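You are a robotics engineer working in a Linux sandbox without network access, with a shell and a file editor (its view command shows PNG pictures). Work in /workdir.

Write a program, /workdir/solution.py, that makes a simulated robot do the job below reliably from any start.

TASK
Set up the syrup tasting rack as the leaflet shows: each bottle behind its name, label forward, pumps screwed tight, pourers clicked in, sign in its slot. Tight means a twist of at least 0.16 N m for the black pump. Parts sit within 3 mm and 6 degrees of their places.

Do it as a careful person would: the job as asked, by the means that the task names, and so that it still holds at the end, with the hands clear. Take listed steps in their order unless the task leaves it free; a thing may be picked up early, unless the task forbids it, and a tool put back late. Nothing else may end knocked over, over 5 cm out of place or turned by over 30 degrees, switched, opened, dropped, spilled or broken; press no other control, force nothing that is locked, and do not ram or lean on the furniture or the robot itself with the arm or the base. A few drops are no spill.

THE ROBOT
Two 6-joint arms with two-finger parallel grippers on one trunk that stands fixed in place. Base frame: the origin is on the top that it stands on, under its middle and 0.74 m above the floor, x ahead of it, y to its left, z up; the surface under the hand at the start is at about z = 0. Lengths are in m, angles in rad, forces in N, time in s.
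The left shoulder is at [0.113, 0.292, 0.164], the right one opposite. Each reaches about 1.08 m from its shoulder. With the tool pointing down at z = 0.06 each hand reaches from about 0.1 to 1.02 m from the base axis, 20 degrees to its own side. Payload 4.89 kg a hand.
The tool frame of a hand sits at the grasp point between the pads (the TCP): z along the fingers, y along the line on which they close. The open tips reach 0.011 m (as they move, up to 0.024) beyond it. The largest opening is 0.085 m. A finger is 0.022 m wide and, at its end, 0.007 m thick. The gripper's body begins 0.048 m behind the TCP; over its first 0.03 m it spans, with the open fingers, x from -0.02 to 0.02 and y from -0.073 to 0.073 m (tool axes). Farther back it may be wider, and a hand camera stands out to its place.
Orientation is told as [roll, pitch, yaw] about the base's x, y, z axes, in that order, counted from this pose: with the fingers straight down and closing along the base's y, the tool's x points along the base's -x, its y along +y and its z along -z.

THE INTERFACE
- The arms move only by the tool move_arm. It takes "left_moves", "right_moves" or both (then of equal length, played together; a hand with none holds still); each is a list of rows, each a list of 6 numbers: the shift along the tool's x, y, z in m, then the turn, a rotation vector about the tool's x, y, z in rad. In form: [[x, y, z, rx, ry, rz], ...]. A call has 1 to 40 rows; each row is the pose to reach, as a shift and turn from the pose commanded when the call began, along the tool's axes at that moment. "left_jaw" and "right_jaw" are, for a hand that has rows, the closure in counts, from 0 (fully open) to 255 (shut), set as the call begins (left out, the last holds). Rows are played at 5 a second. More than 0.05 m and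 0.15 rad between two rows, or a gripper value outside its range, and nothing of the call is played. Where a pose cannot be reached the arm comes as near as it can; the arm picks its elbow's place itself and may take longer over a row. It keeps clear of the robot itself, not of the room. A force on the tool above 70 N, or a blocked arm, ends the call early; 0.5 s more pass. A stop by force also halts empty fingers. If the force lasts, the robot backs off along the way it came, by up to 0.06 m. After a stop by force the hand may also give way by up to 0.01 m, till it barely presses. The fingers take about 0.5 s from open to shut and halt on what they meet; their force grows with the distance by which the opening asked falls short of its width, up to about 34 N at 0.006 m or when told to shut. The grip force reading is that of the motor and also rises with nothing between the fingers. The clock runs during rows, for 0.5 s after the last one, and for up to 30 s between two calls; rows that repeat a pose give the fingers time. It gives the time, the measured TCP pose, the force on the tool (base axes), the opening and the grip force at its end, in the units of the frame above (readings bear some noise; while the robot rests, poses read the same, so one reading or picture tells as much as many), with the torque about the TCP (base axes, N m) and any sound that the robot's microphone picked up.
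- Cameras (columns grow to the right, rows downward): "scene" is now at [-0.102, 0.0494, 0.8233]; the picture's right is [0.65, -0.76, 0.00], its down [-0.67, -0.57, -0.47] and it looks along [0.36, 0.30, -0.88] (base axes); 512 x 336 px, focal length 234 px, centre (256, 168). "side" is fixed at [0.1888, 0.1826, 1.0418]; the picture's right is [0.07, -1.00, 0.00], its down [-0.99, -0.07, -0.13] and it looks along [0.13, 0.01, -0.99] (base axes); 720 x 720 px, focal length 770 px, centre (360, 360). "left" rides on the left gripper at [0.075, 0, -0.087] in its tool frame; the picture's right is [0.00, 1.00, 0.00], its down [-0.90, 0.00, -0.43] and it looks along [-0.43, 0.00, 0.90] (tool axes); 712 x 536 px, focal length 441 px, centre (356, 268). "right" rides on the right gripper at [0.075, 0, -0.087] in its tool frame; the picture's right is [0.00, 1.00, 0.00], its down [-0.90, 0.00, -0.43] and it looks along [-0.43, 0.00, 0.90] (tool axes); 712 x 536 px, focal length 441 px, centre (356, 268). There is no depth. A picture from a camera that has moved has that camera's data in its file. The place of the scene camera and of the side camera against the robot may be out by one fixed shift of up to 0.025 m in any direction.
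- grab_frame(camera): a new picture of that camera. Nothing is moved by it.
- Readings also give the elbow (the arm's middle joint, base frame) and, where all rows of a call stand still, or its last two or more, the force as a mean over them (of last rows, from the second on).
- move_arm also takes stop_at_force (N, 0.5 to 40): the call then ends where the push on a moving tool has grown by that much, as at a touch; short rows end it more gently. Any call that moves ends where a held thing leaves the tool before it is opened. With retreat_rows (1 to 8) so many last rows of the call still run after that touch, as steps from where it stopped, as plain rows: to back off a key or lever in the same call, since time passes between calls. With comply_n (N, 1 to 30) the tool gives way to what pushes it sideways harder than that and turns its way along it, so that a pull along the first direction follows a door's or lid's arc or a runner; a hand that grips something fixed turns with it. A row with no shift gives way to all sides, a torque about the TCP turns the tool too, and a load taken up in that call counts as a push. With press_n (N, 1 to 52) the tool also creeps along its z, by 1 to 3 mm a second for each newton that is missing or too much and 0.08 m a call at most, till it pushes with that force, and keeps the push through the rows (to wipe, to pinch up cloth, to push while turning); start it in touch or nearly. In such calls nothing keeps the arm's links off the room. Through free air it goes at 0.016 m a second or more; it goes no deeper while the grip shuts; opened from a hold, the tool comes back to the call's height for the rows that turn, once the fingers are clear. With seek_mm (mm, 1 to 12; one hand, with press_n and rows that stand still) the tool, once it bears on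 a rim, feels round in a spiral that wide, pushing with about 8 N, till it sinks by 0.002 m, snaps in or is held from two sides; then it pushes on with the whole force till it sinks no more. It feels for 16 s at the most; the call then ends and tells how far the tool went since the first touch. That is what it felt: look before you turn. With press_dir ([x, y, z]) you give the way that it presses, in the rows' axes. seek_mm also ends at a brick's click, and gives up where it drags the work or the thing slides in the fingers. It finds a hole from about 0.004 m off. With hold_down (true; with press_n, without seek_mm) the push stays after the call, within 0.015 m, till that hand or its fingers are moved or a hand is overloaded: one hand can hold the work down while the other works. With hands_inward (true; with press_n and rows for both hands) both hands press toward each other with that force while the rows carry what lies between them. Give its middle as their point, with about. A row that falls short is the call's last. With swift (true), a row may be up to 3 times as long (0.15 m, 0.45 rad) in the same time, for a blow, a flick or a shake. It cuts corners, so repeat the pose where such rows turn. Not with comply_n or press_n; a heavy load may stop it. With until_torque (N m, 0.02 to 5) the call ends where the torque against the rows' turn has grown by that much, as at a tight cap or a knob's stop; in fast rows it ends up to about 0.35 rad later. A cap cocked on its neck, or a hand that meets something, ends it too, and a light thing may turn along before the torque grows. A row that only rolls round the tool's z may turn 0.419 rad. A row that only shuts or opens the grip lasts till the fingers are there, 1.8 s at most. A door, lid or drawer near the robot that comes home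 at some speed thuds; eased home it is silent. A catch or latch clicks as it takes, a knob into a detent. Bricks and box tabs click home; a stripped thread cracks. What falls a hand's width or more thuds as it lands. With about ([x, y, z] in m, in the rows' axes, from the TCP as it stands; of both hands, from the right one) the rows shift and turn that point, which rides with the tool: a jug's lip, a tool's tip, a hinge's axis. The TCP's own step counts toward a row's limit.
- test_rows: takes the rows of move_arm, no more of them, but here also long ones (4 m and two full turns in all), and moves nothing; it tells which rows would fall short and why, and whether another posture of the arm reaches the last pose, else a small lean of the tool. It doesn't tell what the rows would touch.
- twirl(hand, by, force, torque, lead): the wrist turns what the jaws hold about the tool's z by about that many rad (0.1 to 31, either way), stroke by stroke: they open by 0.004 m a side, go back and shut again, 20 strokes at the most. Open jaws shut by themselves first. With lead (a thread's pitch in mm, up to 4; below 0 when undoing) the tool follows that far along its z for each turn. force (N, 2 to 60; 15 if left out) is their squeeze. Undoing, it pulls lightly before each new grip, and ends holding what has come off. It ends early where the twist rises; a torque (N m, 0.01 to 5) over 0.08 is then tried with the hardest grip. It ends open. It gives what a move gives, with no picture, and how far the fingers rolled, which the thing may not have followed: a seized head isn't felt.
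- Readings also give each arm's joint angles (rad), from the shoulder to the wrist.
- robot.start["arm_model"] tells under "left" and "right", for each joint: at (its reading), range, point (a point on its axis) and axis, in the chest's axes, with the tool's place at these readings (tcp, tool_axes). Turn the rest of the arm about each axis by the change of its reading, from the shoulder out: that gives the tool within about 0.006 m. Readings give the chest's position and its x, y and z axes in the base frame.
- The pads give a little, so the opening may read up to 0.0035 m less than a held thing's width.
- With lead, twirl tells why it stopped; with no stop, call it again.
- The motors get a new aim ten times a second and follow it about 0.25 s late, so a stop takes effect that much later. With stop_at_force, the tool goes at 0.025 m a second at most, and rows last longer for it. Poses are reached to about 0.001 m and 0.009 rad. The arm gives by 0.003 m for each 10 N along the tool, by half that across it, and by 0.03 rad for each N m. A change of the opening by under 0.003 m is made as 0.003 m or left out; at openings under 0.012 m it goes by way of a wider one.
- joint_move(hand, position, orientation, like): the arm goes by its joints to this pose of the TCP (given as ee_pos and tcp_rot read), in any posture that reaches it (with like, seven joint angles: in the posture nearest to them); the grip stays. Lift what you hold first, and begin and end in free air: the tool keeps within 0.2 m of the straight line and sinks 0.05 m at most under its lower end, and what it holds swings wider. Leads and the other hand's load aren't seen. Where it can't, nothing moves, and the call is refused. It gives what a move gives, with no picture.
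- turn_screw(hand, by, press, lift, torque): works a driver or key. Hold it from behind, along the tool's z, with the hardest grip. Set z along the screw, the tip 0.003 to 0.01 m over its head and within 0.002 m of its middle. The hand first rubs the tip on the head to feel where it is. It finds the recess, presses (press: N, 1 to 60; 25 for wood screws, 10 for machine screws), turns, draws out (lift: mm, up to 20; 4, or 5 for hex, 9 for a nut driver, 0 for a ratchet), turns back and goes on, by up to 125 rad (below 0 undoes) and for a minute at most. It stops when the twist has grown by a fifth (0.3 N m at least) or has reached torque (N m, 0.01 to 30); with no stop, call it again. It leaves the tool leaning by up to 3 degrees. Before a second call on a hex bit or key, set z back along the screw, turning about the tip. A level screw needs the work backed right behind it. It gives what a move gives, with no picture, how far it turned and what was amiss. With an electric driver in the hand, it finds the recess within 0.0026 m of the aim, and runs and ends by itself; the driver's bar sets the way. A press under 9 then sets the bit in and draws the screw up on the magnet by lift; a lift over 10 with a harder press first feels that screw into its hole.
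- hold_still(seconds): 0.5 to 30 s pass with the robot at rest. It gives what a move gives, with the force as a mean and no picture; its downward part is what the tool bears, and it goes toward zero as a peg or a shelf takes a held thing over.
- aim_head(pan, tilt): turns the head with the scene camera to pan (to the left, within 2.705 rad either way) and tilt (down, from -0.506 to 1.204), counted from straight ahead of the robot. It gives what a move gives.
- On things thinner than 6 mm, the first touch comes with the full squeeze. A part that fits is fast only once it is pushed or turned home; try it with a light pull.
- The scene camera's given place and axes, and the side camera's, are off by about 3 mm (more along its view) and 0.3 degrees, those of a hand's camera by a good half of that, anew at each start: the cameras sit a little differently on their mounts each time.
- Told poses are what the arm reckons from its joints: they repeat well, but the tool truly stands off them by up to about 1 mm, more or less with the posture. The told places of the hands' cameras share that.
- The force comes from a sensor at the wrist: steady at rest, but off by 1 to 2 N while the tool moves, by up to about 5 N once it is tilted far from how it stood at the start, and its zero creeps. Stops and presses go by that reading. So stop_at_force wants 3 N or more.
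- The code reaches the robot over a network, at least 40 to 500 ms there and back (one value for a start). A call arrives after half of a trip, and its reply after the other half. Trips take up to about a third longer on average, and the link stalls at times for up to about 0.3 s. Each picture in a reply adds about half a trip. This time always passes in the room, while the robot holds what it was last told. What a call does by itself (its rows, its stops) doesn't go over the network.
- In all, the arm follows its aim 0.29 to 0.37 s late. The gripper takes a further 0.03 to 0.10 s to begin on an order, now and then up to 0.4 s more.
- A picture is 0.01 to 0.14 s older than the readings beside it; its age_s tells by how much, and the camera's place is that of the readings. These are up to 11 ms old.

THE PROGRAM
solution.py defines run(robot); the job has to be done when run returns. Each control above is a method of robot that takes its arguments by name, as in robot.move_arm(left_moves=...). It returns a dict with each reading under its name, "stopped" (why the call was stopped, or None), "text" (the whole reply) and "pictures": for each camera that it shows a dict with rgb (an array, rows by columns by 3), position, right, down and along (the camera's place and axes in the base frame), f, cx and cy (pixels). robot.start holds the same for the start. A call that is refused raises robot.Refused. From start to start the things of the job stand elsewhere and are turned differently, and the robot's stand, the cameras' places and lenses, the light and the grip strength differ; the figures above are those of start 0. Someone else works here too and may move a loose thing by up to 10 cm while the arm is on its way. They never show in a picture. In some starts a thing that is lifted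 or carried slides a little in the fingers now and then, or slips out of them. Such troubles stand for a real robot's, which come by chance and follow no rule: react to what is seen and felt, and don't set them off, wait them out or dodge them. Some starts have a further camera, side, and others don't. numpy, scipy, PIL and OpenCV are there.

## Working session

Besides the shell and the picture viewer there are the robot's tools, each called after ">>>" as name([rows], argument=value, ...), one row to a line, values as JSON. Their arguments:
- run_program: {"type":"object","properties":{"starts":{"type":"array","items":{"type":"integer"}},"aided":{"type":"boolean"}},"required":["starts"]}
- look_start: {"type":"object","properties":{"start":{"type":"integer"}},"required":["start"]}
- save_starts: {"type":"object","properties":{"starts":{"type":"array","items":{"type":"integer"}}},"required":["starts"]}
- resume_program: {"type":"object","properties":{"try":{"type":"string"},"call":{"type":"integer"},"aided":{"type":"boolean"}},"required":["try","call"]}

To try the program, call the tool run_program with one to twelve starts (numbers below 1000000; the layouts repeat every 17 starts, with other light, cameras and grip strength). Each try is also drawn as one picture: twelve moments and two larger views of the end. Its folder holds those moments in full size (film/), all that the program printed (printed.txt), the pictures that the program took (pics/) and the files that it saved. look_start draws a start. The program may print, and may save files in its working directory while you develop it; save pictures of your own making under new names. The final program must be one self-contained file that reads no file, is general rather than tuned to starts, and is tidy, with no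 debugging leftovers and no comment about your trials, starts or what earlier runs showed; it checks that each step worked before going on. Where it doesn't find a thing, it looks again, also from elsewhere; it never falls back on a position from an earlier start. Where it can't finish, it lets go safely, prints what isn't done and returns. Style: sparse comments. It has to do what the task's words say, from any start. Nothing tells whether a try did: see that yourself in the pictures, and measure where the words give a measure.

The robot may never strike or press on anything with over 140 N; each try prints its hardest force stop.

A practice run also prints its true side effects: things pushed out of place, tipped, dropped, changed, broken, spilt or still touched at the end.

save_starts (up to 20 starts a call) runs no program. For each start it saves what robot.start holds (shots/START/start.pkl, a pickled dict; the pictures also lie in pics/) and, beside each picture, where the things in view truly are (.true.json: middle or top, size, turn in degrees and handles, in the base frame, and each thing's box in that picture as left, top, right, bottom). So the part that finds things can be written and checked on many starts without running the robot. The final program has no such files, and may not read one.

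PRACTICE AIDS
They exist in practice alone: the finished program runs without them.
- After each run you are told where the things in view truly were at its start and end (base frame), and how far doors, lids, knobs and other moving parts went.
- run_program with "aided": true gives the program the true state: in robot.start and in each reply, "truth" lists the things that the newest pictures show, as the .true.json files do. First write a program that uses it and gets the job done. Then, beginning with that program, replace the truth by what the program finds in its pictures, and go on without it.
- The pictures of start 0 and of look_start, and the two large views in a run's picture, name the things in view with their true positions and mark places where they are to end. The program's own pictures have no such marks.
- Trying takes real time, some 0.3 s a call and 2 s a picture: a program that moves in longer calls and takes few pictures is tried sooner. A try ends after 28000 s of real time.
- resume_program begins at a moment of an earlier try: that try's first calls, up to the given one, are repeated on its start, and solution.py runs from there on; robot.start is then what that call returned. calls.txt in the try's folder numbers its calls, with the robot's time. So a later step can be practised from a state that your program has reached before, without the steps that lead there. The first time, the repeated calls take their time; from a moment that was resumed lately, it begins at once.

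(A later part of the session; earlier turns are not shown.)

```bash
cd /workdir && cat fin/e_scene.py fin/f_plan.py
```

```text
# ---------------------------------------------------------------- what is known of the table

MOUNT_SPREAD = (0.002, 0.002, 0.003, 0.004, 0.004, 0.004)
MOST_TRIES = 7


def closest(views, place, count):
    return sorted(views, key=lambda view: apart(view.camera, place))[:count]


class Scene:
    def __init__(self):
        self.mount, self.calibrated = np.eye(4), False
        self.holders = {}
        pockets = list(zip(SYRUPS, POCKETS))
        self.parts = ([Part(name, BOTTLE, x) for name, x in pockets]
                      + [Part(f"{name} pump", PUMP, x) for name, x in pockets[::2]]
                      + [Part(f"{name} pourer", POURER, x) for name, x in pockets[1::2]]
                      + [Part("sign", SIGN, SLOT)])

    def seat(self, part):
        return self.holders[RACK] @ shift(part.along, 0, part.kind.seat - THREAD_PITCH * part.turned / (2 * np.pi))

    def seated(self, part):
        if not part.standing:
            return False
        error = as_row(inv(self.seat(part)) @ part.pose)
        return norm(error[:3]) < 0.014 and (part.kind in (PUMP, POURER) or abs(error[5]) < 0.4)

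    def next_part(self):
        """The first in the leaflet's order of the parts that can be placed now."""
        def ready(part):
            return part.kind is BOTTLE or all(bottle.done for bottle in self.parts[:5] if bottle.along == part.along)

        def rank(part):
            far = part.kind is BOTTLE and part.pose is not None and distance(part.pose)
            return STEPS.index(part.kind), not part.standing, part.tries, far
        return min((part for part in self.parts if not part.done and part.tries < MOST_TRIES and ready(part)),
                   key=rank, default=None)

    def columns(self, without=None):
        things = list(self.holders.items()) + [(part, part.pose) for part in self.parts]
        return np.vstack([ROBOT_COLUMNS] + [placed_columns(p, thing.balls) for thing, p in things
                                            if thing is not without and p is not None])

    def like(self, part):
        return [other.pose for other in self.parts if other.kind is part.kind and other.pose is not None]

    def move_holder(self, holder, p):
        if holder is RACK and RACK in self.holders:
            for part in filter(self.seated, self.parts):
                part.pose = p @ inv(self.holders[RACK]) @ part.pose
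        self.holders[holder] = p

    def find_holder(self, views, holder, taken):
        known = [self.holders[holder]] if holder in self.holders else []
        p = best_fit(views, holder.shape, known, flat(0.002, 0.01), self.columns(holder), least=0.6)
        if p is None:
            yaws = np.arange(0, 2 * np.pi if holder is RACK else np.pi, 0.02 / max(holder.size[0], 0.2))
            starts = slabs(chart(views, holder.level, coloured(*WOOD)), holder.size,
                           [(x, holder.hole) for x in holder.places], yaws, taken)
            p = best_fit(views, holder.shape, chain(starts, known), flat(0.003, 0.008 / holder.size[0]), (), 0.33, 0.55)
        if p is not None and holder is RACK and not self.calibrated:
            p, _, self.mount = fit(views, holder.shape, p, flat(0.001, 0.003), mount_spread=MOUNT_SPREAD)
            self.calibrated = True
        return p

    def find_standing(self, views, part):
        kind, columns = part.kind, self.columns(part)
        places = [self.seat(part)] if part.tries else []
        if kind is BOTTLE:
            p = best_fit(views, part.syrup, places, flat(0.002, 0.02), columns, least=0.45)
            if p is None:
                values = chart(views, 0.069, coloured(*SYRUPS[part.name]))
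                starts = slabs(values, (0.045, 0.045), (), rad(np.arange(0, 90, 10)), columns)
                p = best_fit(views, part.syrup, starts, flat(0.006, 0.25), columns, 0.46 if part.tries else 0.35, 0.5)
            return None if p is None else self.label_forward(part, p, views)
        if kind.holder in self.holders:
            holder = self.holders[kind.holder]
            if kind is SIGN and np.cos(yaw_of(holder) - yaw_of(self.holders[RACK])) < 0:
                holder = holder @ turn(z=np.pi)
            places += [p for p in (holder @ shift(x, 0, kind.rest) for x in kind.holder.places)
                       if all(apart(p, other) > 0.02 for other in self.like(part))]
        found = (self.find_at(closest(views, place, 4), part, place) for place in places)
        return next((p for p in found if p is not None), None)

    def find_at(self, views, part, place):
        """The part standing near this place, however it is turned."""
        if part.kind is SIGN:
            return best_fit(views, part.shape, [place], flat(0.003, 0.03), self.columns(part))
        starts = [place @ turn(z=rad(yaw)) for yaw in (0, 180, 90, 270, 30, 60, 120, 150, 210, 240, 300, 330)]
        spread = flat(0.0015, 0.15, 0.003 * (apart(place, self.seat(part)) < 0.01))
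        return best_fit(views, part.shape, starts, spread, self.columns(part), least=0.47)

    def find_fallen(self, views, part):
        """The part anywhere on the table and in any attitude."""
        kind, centre = part.kind, shift(z=part.kind.middle)
        shape, columns = moved(inv(centre), part.whole), self.columns(part)
        test = coloured(*SYRUPS[part.name]) if kind is BOTTLE else darker_than(0.55 if kind is SIGN else 0.42)
        near = (self.holders[RACK] if part.last_seen is None else part.last_seen)[:2, 3]
        spread = np.r_[np.full(3, max(kind.box) / 10), np.full(3, 0.25)]
        best, best_share = None, 0.36
        for starts in boxes(views, np.array(kind.box), test, self.columns(REST if kind is SIGN else None), near):
            p, share = fit_tumbled(closest(views, starts[0], 7), shape, starts, spread, columns)
            p = p @ inv(centre)
            if share > best_share and all(apart(p, other) > 0.015 for other in self.like(part)):
                best, best_share = p, share
            if best_share > (0.52 if kind is SIGN else 0.44):
                break
        return best

    def label_forward(self, part, p, views):
        """The bottle's pose with its front on the face most likely to bear the label."""
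        def evidence(face):
            seen = [label_contrast(view, face, self.columns(part)) for view in views]
            return sum(min(area, 400) * (np.clip(contrast, 0, 0.2) - 0.07) for contrast, area in seen if area > 60)
        return max((p @ turn(z=k * np.pi / 2) for k in range(4)), key=evidence)

    def update(self, views, anywhere=False):
        """Finds the holders and the loose parts anew; returns the parts that it misses."""
        taken, loose = ROBOT_COLUMNS, [part for part in self.parts if not part.done]
        for part in loose:
            part.last_seen, part.pose = part.last_seen if part.pose is None else part.pose, None
            part.views = tuple(views)
        for holder in HOLDERS:
            p = self.find_holder(views, holder, taken)
            if p is not None:
                self.move_holder(holder, p)
                taken = np.vstack([taken, placed_columns(p, holder.balls)])
            elif holder is RACK:
                return loose
        for find in (self.find_standing, self.find_fallen)[:1 + anywhere]:
            for part in loose:
                if part.pose is None and part.tries < MOST_TRIES:
                    part.pose = find(views, part)
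        return [part for part in loose if part.pose is None and part.tries < MOST_TRIES]

    def recheck(self, part, view):
        """Refits the part in a new picture; returns whether it is as it was thought to be."""
        before, columns = part.pose, self.columns(part)
        if not part.standing:
            p = best_fit([view], part.whole, [before], (0.002,) * 3 + (0.04,) * 3, columns, least=0.4)
        elif part.kind is BOTTLE:
            fits = [fit([view], shape, before, flat(0.003, 0.05), columns)[:2] for shape in (part.syrup, part.shape)]
            p, share = max(fits, key=lambda result: result[1])
            part.views += (view,)
            p = self.label_forward(part, p, part.views) if share > 0.4 else None
        elif part.kind is POURER and not self.seated(part):
            p = best_fit([view], part.shape, [before], flat(0.002, 0.05), columns, least=0.25)
        else:
            p = self.find_at([view], part, before)
        if p is None:
            raise Trouble("it is not where it was")
        part.pose, change = p, as_row(inv(before) @ p)
        return norm(change[:3]) < 0.004 and norm(change[3:]) < 0.1


# ---------------------------------------------------------------- choosing grips

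MOST_LEAN = rad(56)


def hand_points(opening):
    """Points on the outside of the fingers, the gripper and its camera, in the tool frame."""
    finger = opening / 2 + 0.012
    slices = [(0.011, finger - 0.004, 0.022), (0.011, finger, 0.0), (0.015, finger + 0.008, -0.022),
              (0.02, finger / 2 + 0.04, -0.036), (0.02, 0.073, -0.048)]
    points = [(i * x, j * y, z) for x, y, z in slices for i in (-1, 0, 1) for j in (-1, 1)]
    points += [(i * 0.02, y, -0.048) for i in (-1, 1) for y in np.linspace(-0.06, 0.06, 9)]
    points += [(0.042 * np.cos(a), 0.042 * np.sin(a), -0.074) for a in np.arange(16) * np.pi / 8]
    points += [(x, y, -0.072) for x in (0.055, 0.075, 0.097) for y in (-0.024, -0.008, 0.008, 0.024)]
    return np.array(points)


def wrist_points(tool):
    """Points along the middle of the wrist and of the forearm's end."""
    forearm = [(0, 0, 0), (0, -OFFSET / 2, 0)] + [(0, -OFFSET, -z) for z in (0, 0.08, 0.16)]
    return np.vstack([apply(tool, [(0, 0, -z) for z in (0.15, 0.2, TOOL)]),
                      apply(forearm_end(joints_for(tool)), forearm)])


def gap(points, columns):
    points = np.asarray(points)[:, None]
    beside = norm(points[..., :2] - columns[:, :2], axis=2) - columns[:, 3]
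    return np.maximum(beside, points[..., 2] - columns[:, 2]).min()


def lean_of(tool):
    return tilt_of(tool @ DOWN)


class Planner:
    def __init__(self, scene):
        """Notes the table among the supplied things as safe, and what lies behind them as the leaflet's."""
        self.scene, rack = scene, scene.holders[RACK]
        places = [part.pose for part in scene.parts if part.pose is not None] + [rack]
        places += [scene.seat(part) for part in scene.parts[:5:4]]
        self.spots = [(a + b)[:2, 3] / 2 for a, b in combinations_with_replacement(places, 2)]
        rear = max((inv(rack) @ p)[1, 3] for p in places)
        self.leaflet = placed_columns(rack, [(x, rear + 0.09 + 0.4 * z, z, 0.04)
                                             for x in np.arange(-0.5, 0.25, 0.04) for z in (0.03, 0.13, 0.23)])

    def choose_grip(self, part, places):
        """The first of its ordinary grips that the arm can make at all these places with room to spare."""
        columns = self.scene.columns(part)

        def merit(grip):
            if not all(workable(shift(z=0.02 * (part.kind is BOTTLE and p is part.pose)) @ p @ grip.tool)
                       for p in places):
                return -1.0
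            room = min(gap(apply(p @ grip.tool, hand_points(grip.opening)),
                           columns[norm(columns[:, :2] - p[:2, 3], axis=1) > 0.005]) for p in places)
            return min(room, 0.008) - 0.0005 * part.kind.grips.index(grip)
        grip = max(part.kind.grips, key=merit)
        return grip if merit(grip) > -1 else None

    def merit(self, p, grip, columns):
        """How good a slanted grip is on a part in this pose; minus infinity where it cannot be made."""
        tool = p @ grip.tool
        if not all(workable(near) for near in (tool, shift(z=0.05) @ tool, tool @ shift(z=-0.09), drawn_back(tool))):
            return -np.inf
        hand, wrist = apply(tool, hand_points(grip.opening)), wrist_points(tool)
        hand = np.vstack([hand - back * tool[:3, 2] for back in (0, 0.03, 0.07)])
        room, behind = (min(gap(hand, things), gap(wrist, things) - 0.06) for things in (columns, self.leaflet))
        if room < -0.003 or hand[:, 2].min() < 0.0015 or wrist[:, 2].min() < 0.08:
            return -np.inf
        return min(room, 0.015) + 0.3 * min(behind, 0.01) - 0.01 * lean_of(tool)

    def on_free_spots(self, part, attitude, columns):
        """Poses of the part in this attitude on the roomiest spots of the table."""
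        spots = sorted((spot for spot in self.spots if norm(spot - BASE[:2]) < 0.8),
                       key=lambda spot: -gap([(*spot, 0)], columns))[:15]
        p = pose(attitude[:3, :3]) @ shift(z=-part.kind.middle)
        p = shift(z=-apply(p, part.whole[:, :3])[:, 2].min()) @ p
        poses = [upright(*spot, 0, rad(yaw)) @ p for spot in spots for yaw in range(0, 360, 30)]
        return [p for p in poses if all(gap([(x, y, 0)], columns) > radius + 0.008
                                        for x, y, _, radius in placed_columns(p, part.balls))]

    def standing_goals(self, part, columns):
        if part.kind is BOTTLE:
            return self.on_free_spots(part, np.eye(4), columns)
        if part.kind is SIGN and REST in self.scene.holders:
            return [self.scene.holders[REST] @ upright(0, 0, SIGN.rest, yaw) for yaw in (0, np.pi)]
        return [self.scene.seat(part) @ turn(z=rad(yaw)) for yaw in range(0, 360, 180 if part.kind is SIGN else 15)]

    def plan(self, part):
        """A grip on the part, and the pose to set it in first where no ordinary grip takes it to its seat."""
        grip = self.choose_grip(part, [part.pose, self.scene.seat(part)]) if part.standing else None
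        if grip:
            return grip, None
        columns, middle = self.scene.columns(part), part.pose @ shift(z=part.kind.middle)
        grips = [grip for grip in part.kind.slanted
                 if lean_of(part.pose @ grip.tool) < MOST_LEAN and apart(part.pose @ grip.tool, middle) < 0.055]
        raising = [grip for grip in grips if lean_of(grip.tool) < MOST_LEAN]

        def picks(p, choice):
            """The best few grips that can be made; it counts for them that the camera is on the upper side."""
            rated = [(self.merit(p, grip, columns) + 0.01 * (p @ grip.tool)[2, 0], grip) for grip in choice]
            return sorted((pick for pick in rated if pick[0] > -np.inf), key=lambda pick: -pick[0])[:8]

        def plans(choice, goals):
            return [(first + self.merit(goal, grip, columns) + worth, grip, goal)
                    for first, grip in picks(part.pose, choice) for worth, goal in goals]
        options = plans(raising, [(0.06, goal) for goal in self.standing_goals(part, columns)])
        if part.kind is not SIGN and not any(merit > 0.06 for merit, _, _ in options):
            lying = self.on_free_spots(part, part.pose, columns)
            options += plans(grips, [(then, goal) for goal in lying for then, _ in picks(goal, raising)[:1]])
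        merit, grip, goal = max(options, key=lambda option: option[0], default=(-np.inf, None, None))
        if merit == -np.inf:
            raise Trouble("the hand cannot get at it")
        return grip, goal
```

```bash
cd /workdir && cat fin/g_job.py; cat dev/wrap.py; cat dev/evs.sh
```

```text
# ---------------------------------------------------------------- the job

TABLE_CENTRE = np.array([0.33, 0.19])
CAMERA_IN_TOOL = shift(0.075, 0, -0.087)
NUDGES = ((0, 0), (0, 0), (0.0013, 0), (-0.0013, 0), (0, 0.002), (0, -0.002), (0.0026, 0), (-0.0026, 0))
TIGHT = 0.3


class Job:
    def __init__(self, robot):
        self.robot, self.scene, self.planner = robot, Scene(), None
        self.arm = Arm(robot, "right", park_left(robot, robot.aim_head(pan=-0.6, tilt=1.0)))
        self.searches = 0
        self.held = self.grip = None
        self.hold = None        # the tool's pose in the held part's frame, as last seen
        self.source = None      # where the held part last stood

    # ------------------------------------------------------------ looking

    def look(self):
        self.arm.settle()
        picture = self.robot.grab_frame(camera="right")["pictures"]["right"]
        return View(picture, self.arm.pose(), float(self.arm.read("opening")), self.scene.mount)

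    def look_round(self, centre, radius, phase):
        views = []
        for angle in 0.4 - (np.arange(7) + phase) * 2 * np.pi / 7:
            tool = upright(*centre, 0.45, angle) @ shift(x=-radius) @ turn(y=0.24) @ DOWN @ inv(CAMERA_IN_TOOL)
            if (distance(tool) < 0.98 and workable(eased(tool))
                    and gap(apply(tool, hand_points(FULL_OPENING)), ROBOT_COLUMNS) > 0.07):
                self.arm.travel(tool, 0.3, opening=FULL_OPENING)
                views.append(self.look())
        return views

    def survey(self):
        """Looks at the table from a ring of places, and from a new one toward a part that it then misses."""
        views = self.look_round(TABLE_CENTRE, 0.16, 0.0)
        missing = self.scene.update(views)
        if missing:
            self.searches += 1
            seen = missing[0].last_seen
            centre = TABLE_CENTRE if seen is None else (TABLE_CENTRE + seen[:2, 3]) / 2
            views += self.look_round(centre, (0.11, 0.2, 0.25)[self.searches % 3], 0.38 * self.searches % 1)
            self.scene.update(views, anywhere=True)
        if RACK not in self.scene.holders:
            raise Trouble("the rack is not to be seen")
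        self.planner = self.planner or Planner(self.scene)

    def check_rack(self, view):
        scene = self.scene
        p = best_fit([view], RACK.shape, [scene.holders[RACK]], flat(0.0015, 0.004), scene.columns(RACK), least=0.28)
        if p is None:
            raise Trouble("the rack is not where it was")
        scene.move_holder(RACK, p)

    def check_hold(self, view):
        """Sees how the held part has slid in the fingers."""
        part, gripped = self.held, self.grip.tool
        shape = moved(inv(gripped), part.hanging if self.grip in part.kind.grips else part.whole)
        starts = [view.tool, view.tool @ inv(self.hold) @ gripped]
        tool = best_fit([view], shape, starts, part.kind.play, (), least=0.3, enough=1.0)
        if tool is None:
            raise Trouble("it is not seen in the fingers")
        part.pose = tool @ inv(gripped)
        self.hold = inv(part.pose) @ view.tool

    # ------------------------------------------------------------ taking

    def take(self, part):
        """Picks the part up; returns the pose to set it in first, if the grip is not one for its seat."""
        arm, scene = self.arm, self.scene
        for _ in range(8):
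            grip, goal = self.planner.plan(part)
            arm.travel(drawn_back(part.pose @ grip.tool), CROSS_Z, opening=grip.opening)
            if scene.recheck(part, self.look()):
                arm.approach(part.pose @ grip.tool)
                if scene.recheck(part, self.look()):
                    self.close_on(part, grip)
                    arm.lift(part.kind.depth + 0.01, step=0.012)
                    return goal
                arm.line(drawn_back(arm.aim))
        raise Trouble("it keeps moving")

    def close_on(self, part, grip):
        self.arm.line(part.pose @ grip.tool)
        self.held, self.grip, self.hold, self.source = part, grip, grip.tool, part.pose
        if self.arm.jaws(0.0) < part.kind.width - 0.003:
            raise Trouble("the fingers did not close on it")

    def release(self):
        if self.held:
            self.arm.jaws(self.grip.opening)
        self.held = None
        self.arm.line(drawn_back(self.arm.aim))

    # ------------------------------------------------------------ setting down

    def carry_height(self):
        hang = max(norm(ball[:3] - self.hold[:3, 3]) + ball[3] for ball in self.held.balls)
        return self.scene.columns(self.held)[len(ROBOT_COLUMNS):, 2].max() + hang + 0.02

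    def lower(self, goal, pivot=None):
        """Lowers the held part till it bears; returns whether it does so at the goal."""
        arm, kind = self.arm, self.held.kind
        arm.line(shift(z=kind.depth + 0.006) @ goal @ self.hold, pivot)
        bears = arm.line(shift(z=-0.012) @ goal @ self.hold, pivot, step=0.006, stop_at_force=kind.touch)
        self.held.pose = arm.pose() @ inv(self.hold)
        down = bears and self.held.pose[2, 3] - goal[2, 3] < kind.slack
        if down:
            self.source = self.held.pose
        return down

    def put(self, goal):
        """Sets the held part down by feel; returns whether it bears at the goal."""
        self.arm.travel(shift(z=self.held.kind.depth + 0.015) @ goal @ self.hold, self.carry_height())
        return any(self.lower(shift(*nudge) @ goal) for nudge in NUDGES[1:])

    def relay(self, part, goal):
        if part.kind is not BOTTLE:
            self.check_hold(self.look())
        if not self.put(goal):
            raise Trouble("it cannot be set down")
        self.release()

    def insert(self, part):
        arm, scene, kind = self.arm, self.scene, part.kind
        height = self.carry_height()
        for nudge in NUDGES:
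            seat = scene.seat(part)
            arm.travel(shift(z=kind.depth + 0.015) @ seat @ self.hold @ shift(*kind.aside), height,
                       at_height(seat, kind.mouth))
            view = self.look()
            self.check_hold(view)
            if kind is BOTTLE and label_contrast(view, part.pose, ())[0] < 0.07:
                raise Trouble("its label is not on the side that was expected")
            self.check_rack(view)
            goal, height = scene.seat(part) @ shift(*nudge), 0.0
            if self.lower(goal, at_height(goal, kind.mouth)):
                return
            arm.lift(0.005)
        raise Trouble("it does not go in")

    # ------------------------------------------------------------ making fast

    def hover(self, part, places):
        grip = self.planner.choose_grip(part, places)
        if grip is None:
            raise Trouble("its place is out of reach")
        tool = at_height(places[0] @ grip.tool, HOVER_Z)
        self.arm.travel(tool, CROSS_Z if apart(self.arm.aim, tool) > 0.02 else HOVER_Z, opening=grip.opening)
        return grip

    def inspect(self, part):
        """Looks at a part in the rack; returns its error of pose."""
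        self.hover(part, [self.scene.seat(part)])
        view = self.look()
        self.check_rack(view)
        self.scene.recheck(part, view)
        return as_row(inv(self.scene.seat(part)) @ part.pose)

    def regrip(self, part):
        """Takes hold of a part on its bottle; returns by how much it is turned from the front."""
        error = self.inspect(part)
        grip = self.hover(part, [part.pose, self.scene.seat(part)])
        self.arm.approach(part.pose @ grip.tool)
        self.close_on(part, grip)
        return error[5]

    def align(self, part):
        """Turns a part that lies on its bottle's neck to the front, and ends holding it."""
        arm, clear = self.arm, 0.006 * (part.kind is PUMP)
        for _ in range(4):
            error = self.regrip(part)
            if abs(error) < rad(2.3):
                return
            part.pose = part.pose @ turn(z=-error)
            arm.lift(clear)
            arm.line(shift(z=clear) @ part.pose @ self.hold)
            arm.lift(-2 * clear, step=0.004, stop_at_force=4)
            self.release()
        raise Trouble("it cannot be turned to the front")

    def screw(self, part):
        """Turns the held pump down in half turns, then feels that it is tight."""
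        arm, full = self.arm, 2 * np.pi * THREAD_TURNS
        end = np.clip(arm.joints()[5] + np.pi / 2, np.pi - 2.95, 2.95)
        while part.turned < full - 0.3:
            roll, start = arm.joints()[5], arm.aim
            by = min(end - roll, full - part.turned + 0.3)
            count = int(by / (0.2 if by > full - part.turned - 0.5 else 0.4)) + 1
            stopped = arm.play([start @ turn(z=by * k / count) for k in range(1, count + 1)],
                               press_n=4, until_torque=0.12)
            part.turned += arm.joints()[5] - roll
            if stopped or part.turned >= full - 0.3:
                break
            z = self.scene.seat(part)[2, 3] + self.hold[2, 3]
            tool = upright(*part.pose[:2, 3], z, yaw_of(arm.aim @ DOWN)) @ DOWN
            arm.play([arm.aim] * 3 + [eased(shift(z=up) @ tool) for up in (0.021, 0.042)], self.grip.opening)
            arm.line(shift(z=0.042) @ tool @ turn(z=-np.pi))
            arm.approach(tool @ turn(z=-np.pi))
            arm.jaws(0.0)
        for _ in range(20):
            arm.line(arm.aim @ turn(z=0.035))
            twist = abs(arm.read("torque")[2])
            if twist > 0.4:
                break
        arm.line(arm.aim @ turn(z=-0.05))
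        self.release()
        part.pose = self.scene.seat(part)
        if twist < TIGHT:
            raise Trouble("it does not come tight")

    def click_in(self, part):
        """Pushes the held pourer home, with the fingertips if the grip slips."""
        arm = self.arm
        for _ in range(6):
            if not part.clicked:
                arm.lift(-0.002)
        self.release()
        if not part.clicked:
            self.inspect(part)
            grip = self.hover(part, [part.pose])
            arm.jaws(0.014)
            arm.line(shift(z=0.008) @ part.pose @ grip.tool, step=0.004, stop_at_force=25)
            arm.rise(HOVER_Z)
        if not part.clicked:
            raise Trouble("it does not click in")

    def finish(self, part):
        if part.kind is POURER:
            if not self.held:
                self.align(part)
            self.click_in(part)
        elif self.held:
            self.release()
        if part.kind is PUMP:
            (self.regrip if part.turned else self.align)(part)
            self.screw(part)
        error = self.inspect(part)
        if norm(error[:2]) > 0.003 or abs(error[5]) > rad(4.5):
            raise Trouble("it is not in its place")
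        part.done = True

    # ------------------------------------------------------------ the whole

    def let_go(self):
        """Puts back what the fingers have lifted, opens them and draws the hand away."""
        arm, part = self.arm, self.held
        arm.settle()
        holding = part and 0.002 < arm.read("opening") < self.grip.opening - 0.004
        if holding and norm((arm.aim - self.source @ self.hold)[:3, 3]) > 0.014:
            try:
                self.put(self.source)
            except Trouble as trouble:
                print(f"Putting back {part.name}: {trouble}")
        self.release()
        arm.rise(CROSS_Z)

    def do(self, part):
        part.tries += 1
        self.arm.sounds = part.sounds
        if part.pose is None:
            raise Trouble("it is not to be seen")
        if not self.scene.seated(part):
            goal = self.take(part)
            if goal is not None:
                return self.relay(part, goal)
            self.insert(part)
        self.finish(part)

    def work(self):
        part = None
        for _ in range(40):
            try:
                if part is None or not part.done:
                    self.let_go()
                    self.survey()
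                part = self.scene.next_part()
                if part is None:
                    break
                self.do(part)
            except Trouble as trouble:
                print(f"{part.name if part else 'Survey'}: {trouble}")
        self.let_go()
        self.arm.travel(upright(*TABLE_CENTRE, 0.33, yaw_of(self.arm.aim @ DOWN)) @ DOWN, 0.3)


def run(robot):
    job = Job(robot)
    try:
        job.work()
    except Trouble as trouble:
        print(f"Stopped: {trouble}")
    undone = [part.name for part in job.scene.parts if not part.done]
    print("Not done: " + ", ".join(undone) if undone else "The rack is set up.")


# ======== dev only
import pickle,sys,traceback,time as _time
def truth_pose(t):
    n=t['name'];c=t['centre'];P=upright(*c,rad(t['yaw']))
    if 'bottle' in n: return P@shift(z=-0.056)
    if n=='black pump': return P@shift(0,0.014,0.0195)
    if n=='steel pourer': return P@shift(0,0.0015,-0.020)
    if n=='tasting sign': return P@shift(z=-0.055)
    return at_height(P,0)
HN=dict(zip(HOLDERS,('rack','pump stand','pourer block','sign rest')));LOG=[];EV=[];JOB=[None]
np.set_printoptions(precision=1,suppress=True,linewidth=170)
def ev(*a):
    EV.append('%6.1f '%JOB[0].arm.reading['time']+' '.join(str(x) for x in a))
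class Spy:
    def __init__(s,r): s.r=r;s.n=0
    def __getattr__(s,k):
        v=getattr(s.r,k)
        if not callable(v) or k=='Refused': return v
        def f(**kw):
            s.n+=1;o=v(**kw)
            if k=='grab_frame': s.last=o
            elif JOB[0] is not None:
                h=[l for l in o['text'].splitlines() if l.startswith('heard')]
                if h or o.get('stopped'): ev('   call',s.n,k,(o.get('stopped') or '')[:70],h,np.array(o['right_ee_pos'])*1000,o['right_contact_force'])
            return o
        return f
_look=Job.look
def look(s):
    v=_look(s);g=s.robot.last;pic=dict(g['pictures']['right']);pic['rgb']=cv2.imencode('.png',pic['rgb'])[1]
    tag=sys._getframe(1).f_code.co_name;tag=sys._getframe(2).f_code.co_name if tag=='w' else tag
    LOG.append(dict(tag=tag,cam='right',pic=pic,tool=v.tool,opening=float(s.arm.read('opening')),truth=g.get('truth',[]),part=CUR[0],held=s.held and s.held.name,grip=s.grip and s.grip.tool,mount=s.scene.mount,call=s.robot.n,
        poses={p.name:p.pose for p in s.scene.parts},holders={HN[h]:p for h,p in s.scene.holders.items()},hold=s.hold))
    return v
Job.look=look;CUR=[None]
def terr(part):
    n={BOTTLE:part.name,PUMP:'black pump',POURER:'steel pourer',SIGN:'tasting sign'}[part.kind]
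    c=[t for t in LOG[-1]['truth'] if n in t['name']]
    if not c or part.pose is None: return None
    t=min(c,key=lambda t:norm(truth_pose(t)[:3,3]-part.pose[:3,3]));d=as_row(inv(truth_pose(t))@part.pose);return np.r_[d[:3]*1000,np.degrees(d[5]),t['tilt']]
def mm(r): return np.r_[r[:3]*1000,np.degrees(r[3:])]
def spy(cls,name,after):
    f=getattr(cls,name)
    def w(s,*a,**k):
        try: r=f(s,*a,**k)
        except Trouble as e: ev(name,'raised',e);raise
        after(s,r,*a);return r
    setattr(cls,name,w)
_do=Job.do
def do(s,part): CUR[0]=part.name;ev('==',part.name,'call',s.robot.n);_do(s,part)
Job.do=do
_init=Job.__init__
def init(s,r): _init(s,r);JOB[0]=s
Job.__init__=init
spy(Scene,'update',lambda s,r,*a:ev('update',len(s.holders),'missing',[p.name for p in r],'fallen',[(p.name,p.pose[:3,3]*1000,p.pose[:3,2]) for p in s.parts if p.pose is not None and not p.standing],'pic',len(LOG)-1))
spy(Scene,'recheck',lambda s,r,p,v:ev('recheck',r,terr(p),'pic',len(LOG)-1))
spy(Job,'check_hold',lambda s,r,v:ev('hold',mm(as_row(inv(s.hold)@s.grip.tool)),terr(s.held),'pic',len(LOG)-1))
_mh=Scene.move_holder
def mh(s,h,p):
    if h is RACK and h in s.holders and JOB[0]: ev('rack',mm(as_row(inv(s.holders[h])@p))[[0,1,5]])
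    _mh(s,h,p)
Scene.move_holder=mh
spy(Job,'lower',lambda s,r,g,*a:ev('lower',r,mm(as_row(inv(g)@s.held.pose))))
spy(Job,'inspect',lambda s,r,p:ev('inspect',mm(r)[[0,1,2,5]]))
spy(Planner,'plan',lambda s,r,p:r[1] is not None and ev('plan grip',mm(as_row(r[0].tool@DOWN)),'lean',int(np.degrees(lean_of(p.pose@r[0].tool))),int(np.degrees(lean_of(r[1]@r[0].tool))),'goal',r[1][:3,3]*1000,int(np.degrees(tilt_of(r[1])))))
spy(Job,'take',lambda *a:0)
spy(Job,'screw',lambda s,r,p:ev('screwed'))
_run=run
def run(robot):
    try: _run(Spy(robot))
    except Exception: traceback.print_exc(file=sys.stdout)
    finally:
        pickle.dump(LOG,open('log.pkl','wb'));open('events.txt','w').write('\n'.join(EV)+'\n')
        if JOB[0]: print('t',JOB[0].arm.reading['time'],'calls',JOB[0].robot.n,'pics',len(LOG),'failed lowers',sum('lower False' in e for e in EV))
#!/bin/sh
# evs.sh run from_regex lines
grep -v "^ *[0-9.]* rack" /workdir/runs/$1*/events.txt | sed -e 's/move_arm stopped in row/row/; s/(right hand): //; s/the force on the tool changed by as mu[ch]*/force/; s/; the commanded[^[]*/ /; s/\[\] //' | sed -n "/$2/,\$p" | head -${3:-40} | cut -c1-170
```

```bash
cd /workdir; cat dev/fz.py; cat dev/sub.py; ls dev runs | head -150; cat dev/x_drop.py
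```

```text
exec(open('/workdir/dev/lg.py').read().replace("exec(open('/workdir/src/a_geom.py').read()+open('/workdir/src/b_arm.py').read()+open('/workdir/src/c_parts.py').read())","exec(''.join(open(f).read() for f in sorted(glob.glob('/workdir/fin/[a-z]_*.py'))))"))
_s=open('/workdir/dev/vz.py').read();import time
exec(_s[_s.index('def V('):])
_s=open('/workdir/dev/surv.py').read()
exec(_s[_s.index('SR='):_s.index('def shape_of')]);exec(_s[_s.index('def tnear'):])
FLAVOURS=tuple(SYRUPS)
def tname(part): return {BOTTLE:part.name,PUMP:'black pump',POURER:'steel pourer',SIGN:'tasting sign'}[part.kind]
def perr(part,P,T):
    c=tp(T,tname(part))
    if P is None or not c: return None
    return e3(P,min(c,key=lambda Q:norm(Q[:3,3]-P[:3,3])))
def sub(f,a,b):
    f='/workdir/'+f;s=open(f).read();assert s.count(a)==1,(f,a,s.count(a));open(f,'w').write(s.replace(a,b))
dev:
aid1.py
aid2.py
aid3.py
base.py
cache.py
common.py
drop_set.py
e2.py
e3.py
e4.py
e5.py
e6.py
evs.sh
fall.py
fall2.py
first.py
fz.py
hold_set.py
kin.py
layouts.py
lg.py
meas.py
moves.py
n1.py
p1.py
par.sh
pourer_set.py
sub.py
surv.py
t_fall.py
t_hold.py
t_kin.py
t_one.py
t_pl.py
t_plan.py
t_prof.py
t_surv.py
t_whole.py
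t_why.py
tile.py
tp.py
vz.py
wrap.py
x_drop.py
x_twist.py

runs:
002_start1
003_start12
004_start12
005_start12
006_start12
007_start12
008_start12
009_start12
010_start4
011_start0
011_start1
011_start2
011_start3
011_start4
011_start5
012_start23
012_start24
012_start25
012_start26
012_start27
012_start28
012_start29
012_start30
012_start31
012_start32
012_start33
013_start12
014_start34
014_start38
014_start40
014_start41
014_start43
014_start47
015_start55
015_start60
015_start62
015_start64
016_start101
016_start102
016_start103
016_start104
016_start105
016_start106
016_start107
016_start108
016_start109
016_start110
016_start55
016_start64
017_start107
018_start107
019_start107
020_start107
021_start107
022_start111
022_start112
023_start113
023_start114
023_start115
023_start116
023_start117
023_start118
023_start119
023_start120
024_start116
025_start121
025_start122
025_start123
025_start124
025_start125
025_start126
025_start127
025_start128
026_start114
026_start115
026_start129
026_start130
026_start131
026_start132

def work(s):
    s.survey();P=s.scene.parts
    rng=np.random.default_rng(int(P[0].pose[0,3]*1e7)%100000)
    near=sorted(P[:5],key=lambda p:norm(p.pose[:2,3]-BASE[:2]))[:3]
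    for part in [P[10],P[8],P[9],P[5],P[6]]+[near[i] for i in rng.permutation(3)[:2]]:
        try:
            s.take(part);h=s.carry_height();a=s.arm
            if rng.random()<.65:
                a.rise(a.aim[2,3]+rng.uniform(.3,1)*(h-a.aim[2,3]))
            else:
                g=s.scene.seat(part)[:3,3];f=rng.uniform(.1,.7)
                a.rise(h);a.line(shift(*((g-a.aim[:3,3])*f)[:2])@a.aim)
            ev('drop',part.name,a.aim[:3,3]*1000);a.jaws(part.kind.opening);s.held=None;a.rise(.3)
        except Trouble as t:
            print(part.name,t);s.held=None;s.arm.jaws(.06);s.arm.rise(.3)
    Scene.update=lambda *a:True
    CUR[0]='dropped';s.survey()
Job.work=work
```

```bash
cd /workdir && dev/evs.sh 026_start114 "== sign" 70; echo; dev/evs.sh 026_start131 "== sign" 20
```

```text
1179.2 == sign call 559
1187.8 recheck True [-0.2  0.6 -0.   0.5  0. ] pic 96
1194.5 recheck True [-0.1  0.7 -0.   0.4  0. ] pic 97
1207.7 hold [-1.2  0.2 -3.1 -0.   1.5  0. ] [-2.1  0.2  8.4 -0.1  0. ] pic 98
1209.7    call 577 row 2 force [ 82.4  64.2 150.3] [0.7, 0.9, 0.2]
1211.0 lower False [ 0.   0.3 37.4  0.2  0.  -0.1]
1215.0 hold [-1.4  0.5 -2.4 -0.   1.1  0.1] [-0.   0.3  7.6  0.   2. ] pic 99
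1217.0    call 583 row 2 force [ 83.3  64.5 149.9] [1.0, 0.7, 0.0]
1218.4 lower False [-0.6 -0.  36.3 -0.3  0.  -0. ]
1222.5 hold [-1.7  0.3 -2.6 -0.   1.   0.1] [-0.1  0.5  8.4 -0.4  2. ] pic 100
1224.5    call 589 row 2 force [ 81.8  64.2 149.8] [1.1, 0.6, 0.5]
1226.0 lower False [-0.1  0.  36.5  0.2 -0.1 -0.1]
1229.9 hold [-2.1  0.1 -2.   0.   0.6  0. ] [ 0.3  0.8  7.5 -0.   2. ] pic 101
1231.9    call 595 row 7 force [ 83.8  65.4 122.1] [0.5, 1.0, 0.9]
1234.5 lower False [-0.1  0.4  8.2  0.1  0.2  0.5]
1238.5 hold [-1.9  0.3 -4.1  0.   1.   0.1] [-0.6  0.   8.9 -0.5  2. ] pic 102
1240.5    call 601 row 2 force [ 84.5  64.2 152.1] [0.6, 0.3, 1.0]
1241.9 lower False [-0.9 -0.1 40.2  0.1  0.1 -0.1]
1245.8 hold [-3.1  0.4 -4.2  0.   1.7  0.1] [-0.7  0.4  8.8 -0.2  2. ] pic 103
1247.8    call 607 row 2 force [ 82.1  66.9 148.9] [1.4, 1.0, 1.3]
1249.3 lower False [ 0.5  0.4 37.2  0.3 -0.3 -0.2]
1253.3 hold [-4.3  0.4 -3.5  0.   1.8  0.1] [ 1.2  0.1  7.9 -0.2  3. ] pic 104
1255.3    call 613 row 2 force [ 81.8  64.2 148.6] [0.3, 0.9, -0.1]
1256.8 lower False [ 0.3 -0.6 36.2 -0.2  0.2  0.3]
1260.8 hold [-2.6  0.5 -2.2  0.   0.1  0.1] [ 2.7  0.9  7.1 -0.2  5. ] pic 105
1262.8    call 619 row 7 force [ 84.8  66.3 122.3] [-0.2, 0.3, 0.9]
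1265.3 lower False [ 1.4  0.2  8.6 -0.1 -0.3 -0.3]
1275.6    call 626 row 4 force [193.8 -12.1 137.8] [0.2, 0.9, 1.3]
1277.3 lower False [-1.7 -0.  28.  -0.   0.6  0.1]
1278.5    call 628 row 7 force [195.1 -12.5 118.1] [0.3, 0.6, 0.7]
1281.1 lower False [ 0.2  0.8  8.4  0.3 -0.3  0.1]
1282.3    call 630 row 4 force [191.6 -12.2 137.9] [0.5, 1.1, 1.1]
1284.0 lower False [-0.  -1.  28.1 -0.3  0.1 -0.3]
1285.3    call 632 row 7 force [193.9 -10.1 118. ] [0.4, 0.8, 0.9]
1287.8 lower False [-0.5  0.6  8.3  0.3 -0.1  0.2]
1289.1    call 634 row 4 force [192.9 -14.9 138. ] [0.2, 0.8, 1.4]
1290.8 lower False [ 0.4 -0.7 28.2 -0.4  0.1  0.1]
1292.1    call 636 row 4 force [196.  -12.3 138. ] [0.1, 0.6, 1.2]
1293.8 lower False [-0.1  0.4 28.2  0.3 -0.1 -0.4]
1295.1    call 638 row 4 force [190.3 -12.2 137.8] [0.3, 0.7, 1.4]
1296.8 lower False [-0.2 -1.  28.  -0.3  0.2  0.3]
1343.4 update 4 missing ['sign'] fallen pic 111
1385.3 update 4 missing fallen [('sign', array([194.6, -24.1,  29.3]), array([ 0.6, -0.8, -0.3]))] pic 117
1385.3 == sign call 682
1385.3 plan raised the hand cannot get at it
1385.3 take raised the hand cannot get at it
1453.2 update 4 missing ['sign'] fallen pic 123
1483.8 update 4 missing fallen [('sign', array([194.7, -24.1,  29.1]), array([ 0.6, -0.8, -0.3]))] pic 127
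1483.8 == sign call 716
1483.8 plan raised the hand cannot get at it
1483.8 take raised the hand cannot get at it
1552.7 update 4 missing ['sign'] fallen pic 133
1597.7 update 4 missing fallen [('sign', array([194.9, -24.1,  29. ]), array([ 0.6, -0.8, -0.3]))] pic 140
1597.7 == sign call 760
1597.7 plan raised the hand cannot get at it
1597.7 take raised the hand cannot get at it
1659.0 update 4 missing ['sign'] fallen pic 146
1701.3 update 4 missing fallen [('sign', array([194.7, -24.1,  29.5]), array([ 0.6, -0.8, -0.3]))] pic 152
1701.3 == sign call 801
1701.3 plan raised the hand cannot get at it
1701.3 take raised the hand cannot get at it
1769.5 update 4 missing ['sign'] fallen pic 158
1803.5 update 4 missing fallen [('sign', array([194.6, -24.3,  29. ]), array([ 0.6, -0.8, -0.2]))] pic 163
1803.5 == sign call 838
1803.5 plan raised the hand cannot get at it
1803.5 take raised the hand cannot get at it
1871.9 update 4 missing ['sign'] fallen pic 169
1916.9 update 4 missing fallen [('sign', array([194.8, -24.1,  28.8]), array([ 0.6, -0.8, -0.3]))] pic 176
1916.9 == sign call 882
1916.9 plan raised the hand cannot get at it

1084.9 == sign call 534
1093.0 recheck True [-0.9 -0.1  0.   0.7  0. ] pic 72
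1099.4 recheck True [-0.9  0.   0.   0.7  0. ] pic 73
1111.9 hold [-1.6  0.1 -2.   0.1  0.8  0. ] [-0.6 -0.9  1.3  0.1  0. ] pic 74
1113.6    call 552 row 8 force [ 82.5  65.4 115.7] [0.0, -0.4, 0.5]
1116.4 lower True [-0.7 -0.3  1.7 -0.   0.4 -0.2]
1122.3 recheck raised it is not where it was
1122.3 inspect raised it is not where it was
1166.6 update 4 missing fallen [] pic 81
1166.6 == sign call 581
1177.0 recheck True [ 0.2 -0.2 -0.   1.   0. ] pic 82
1177.0 inspect [ 0.5 -0.5 -0.   0.6]
```

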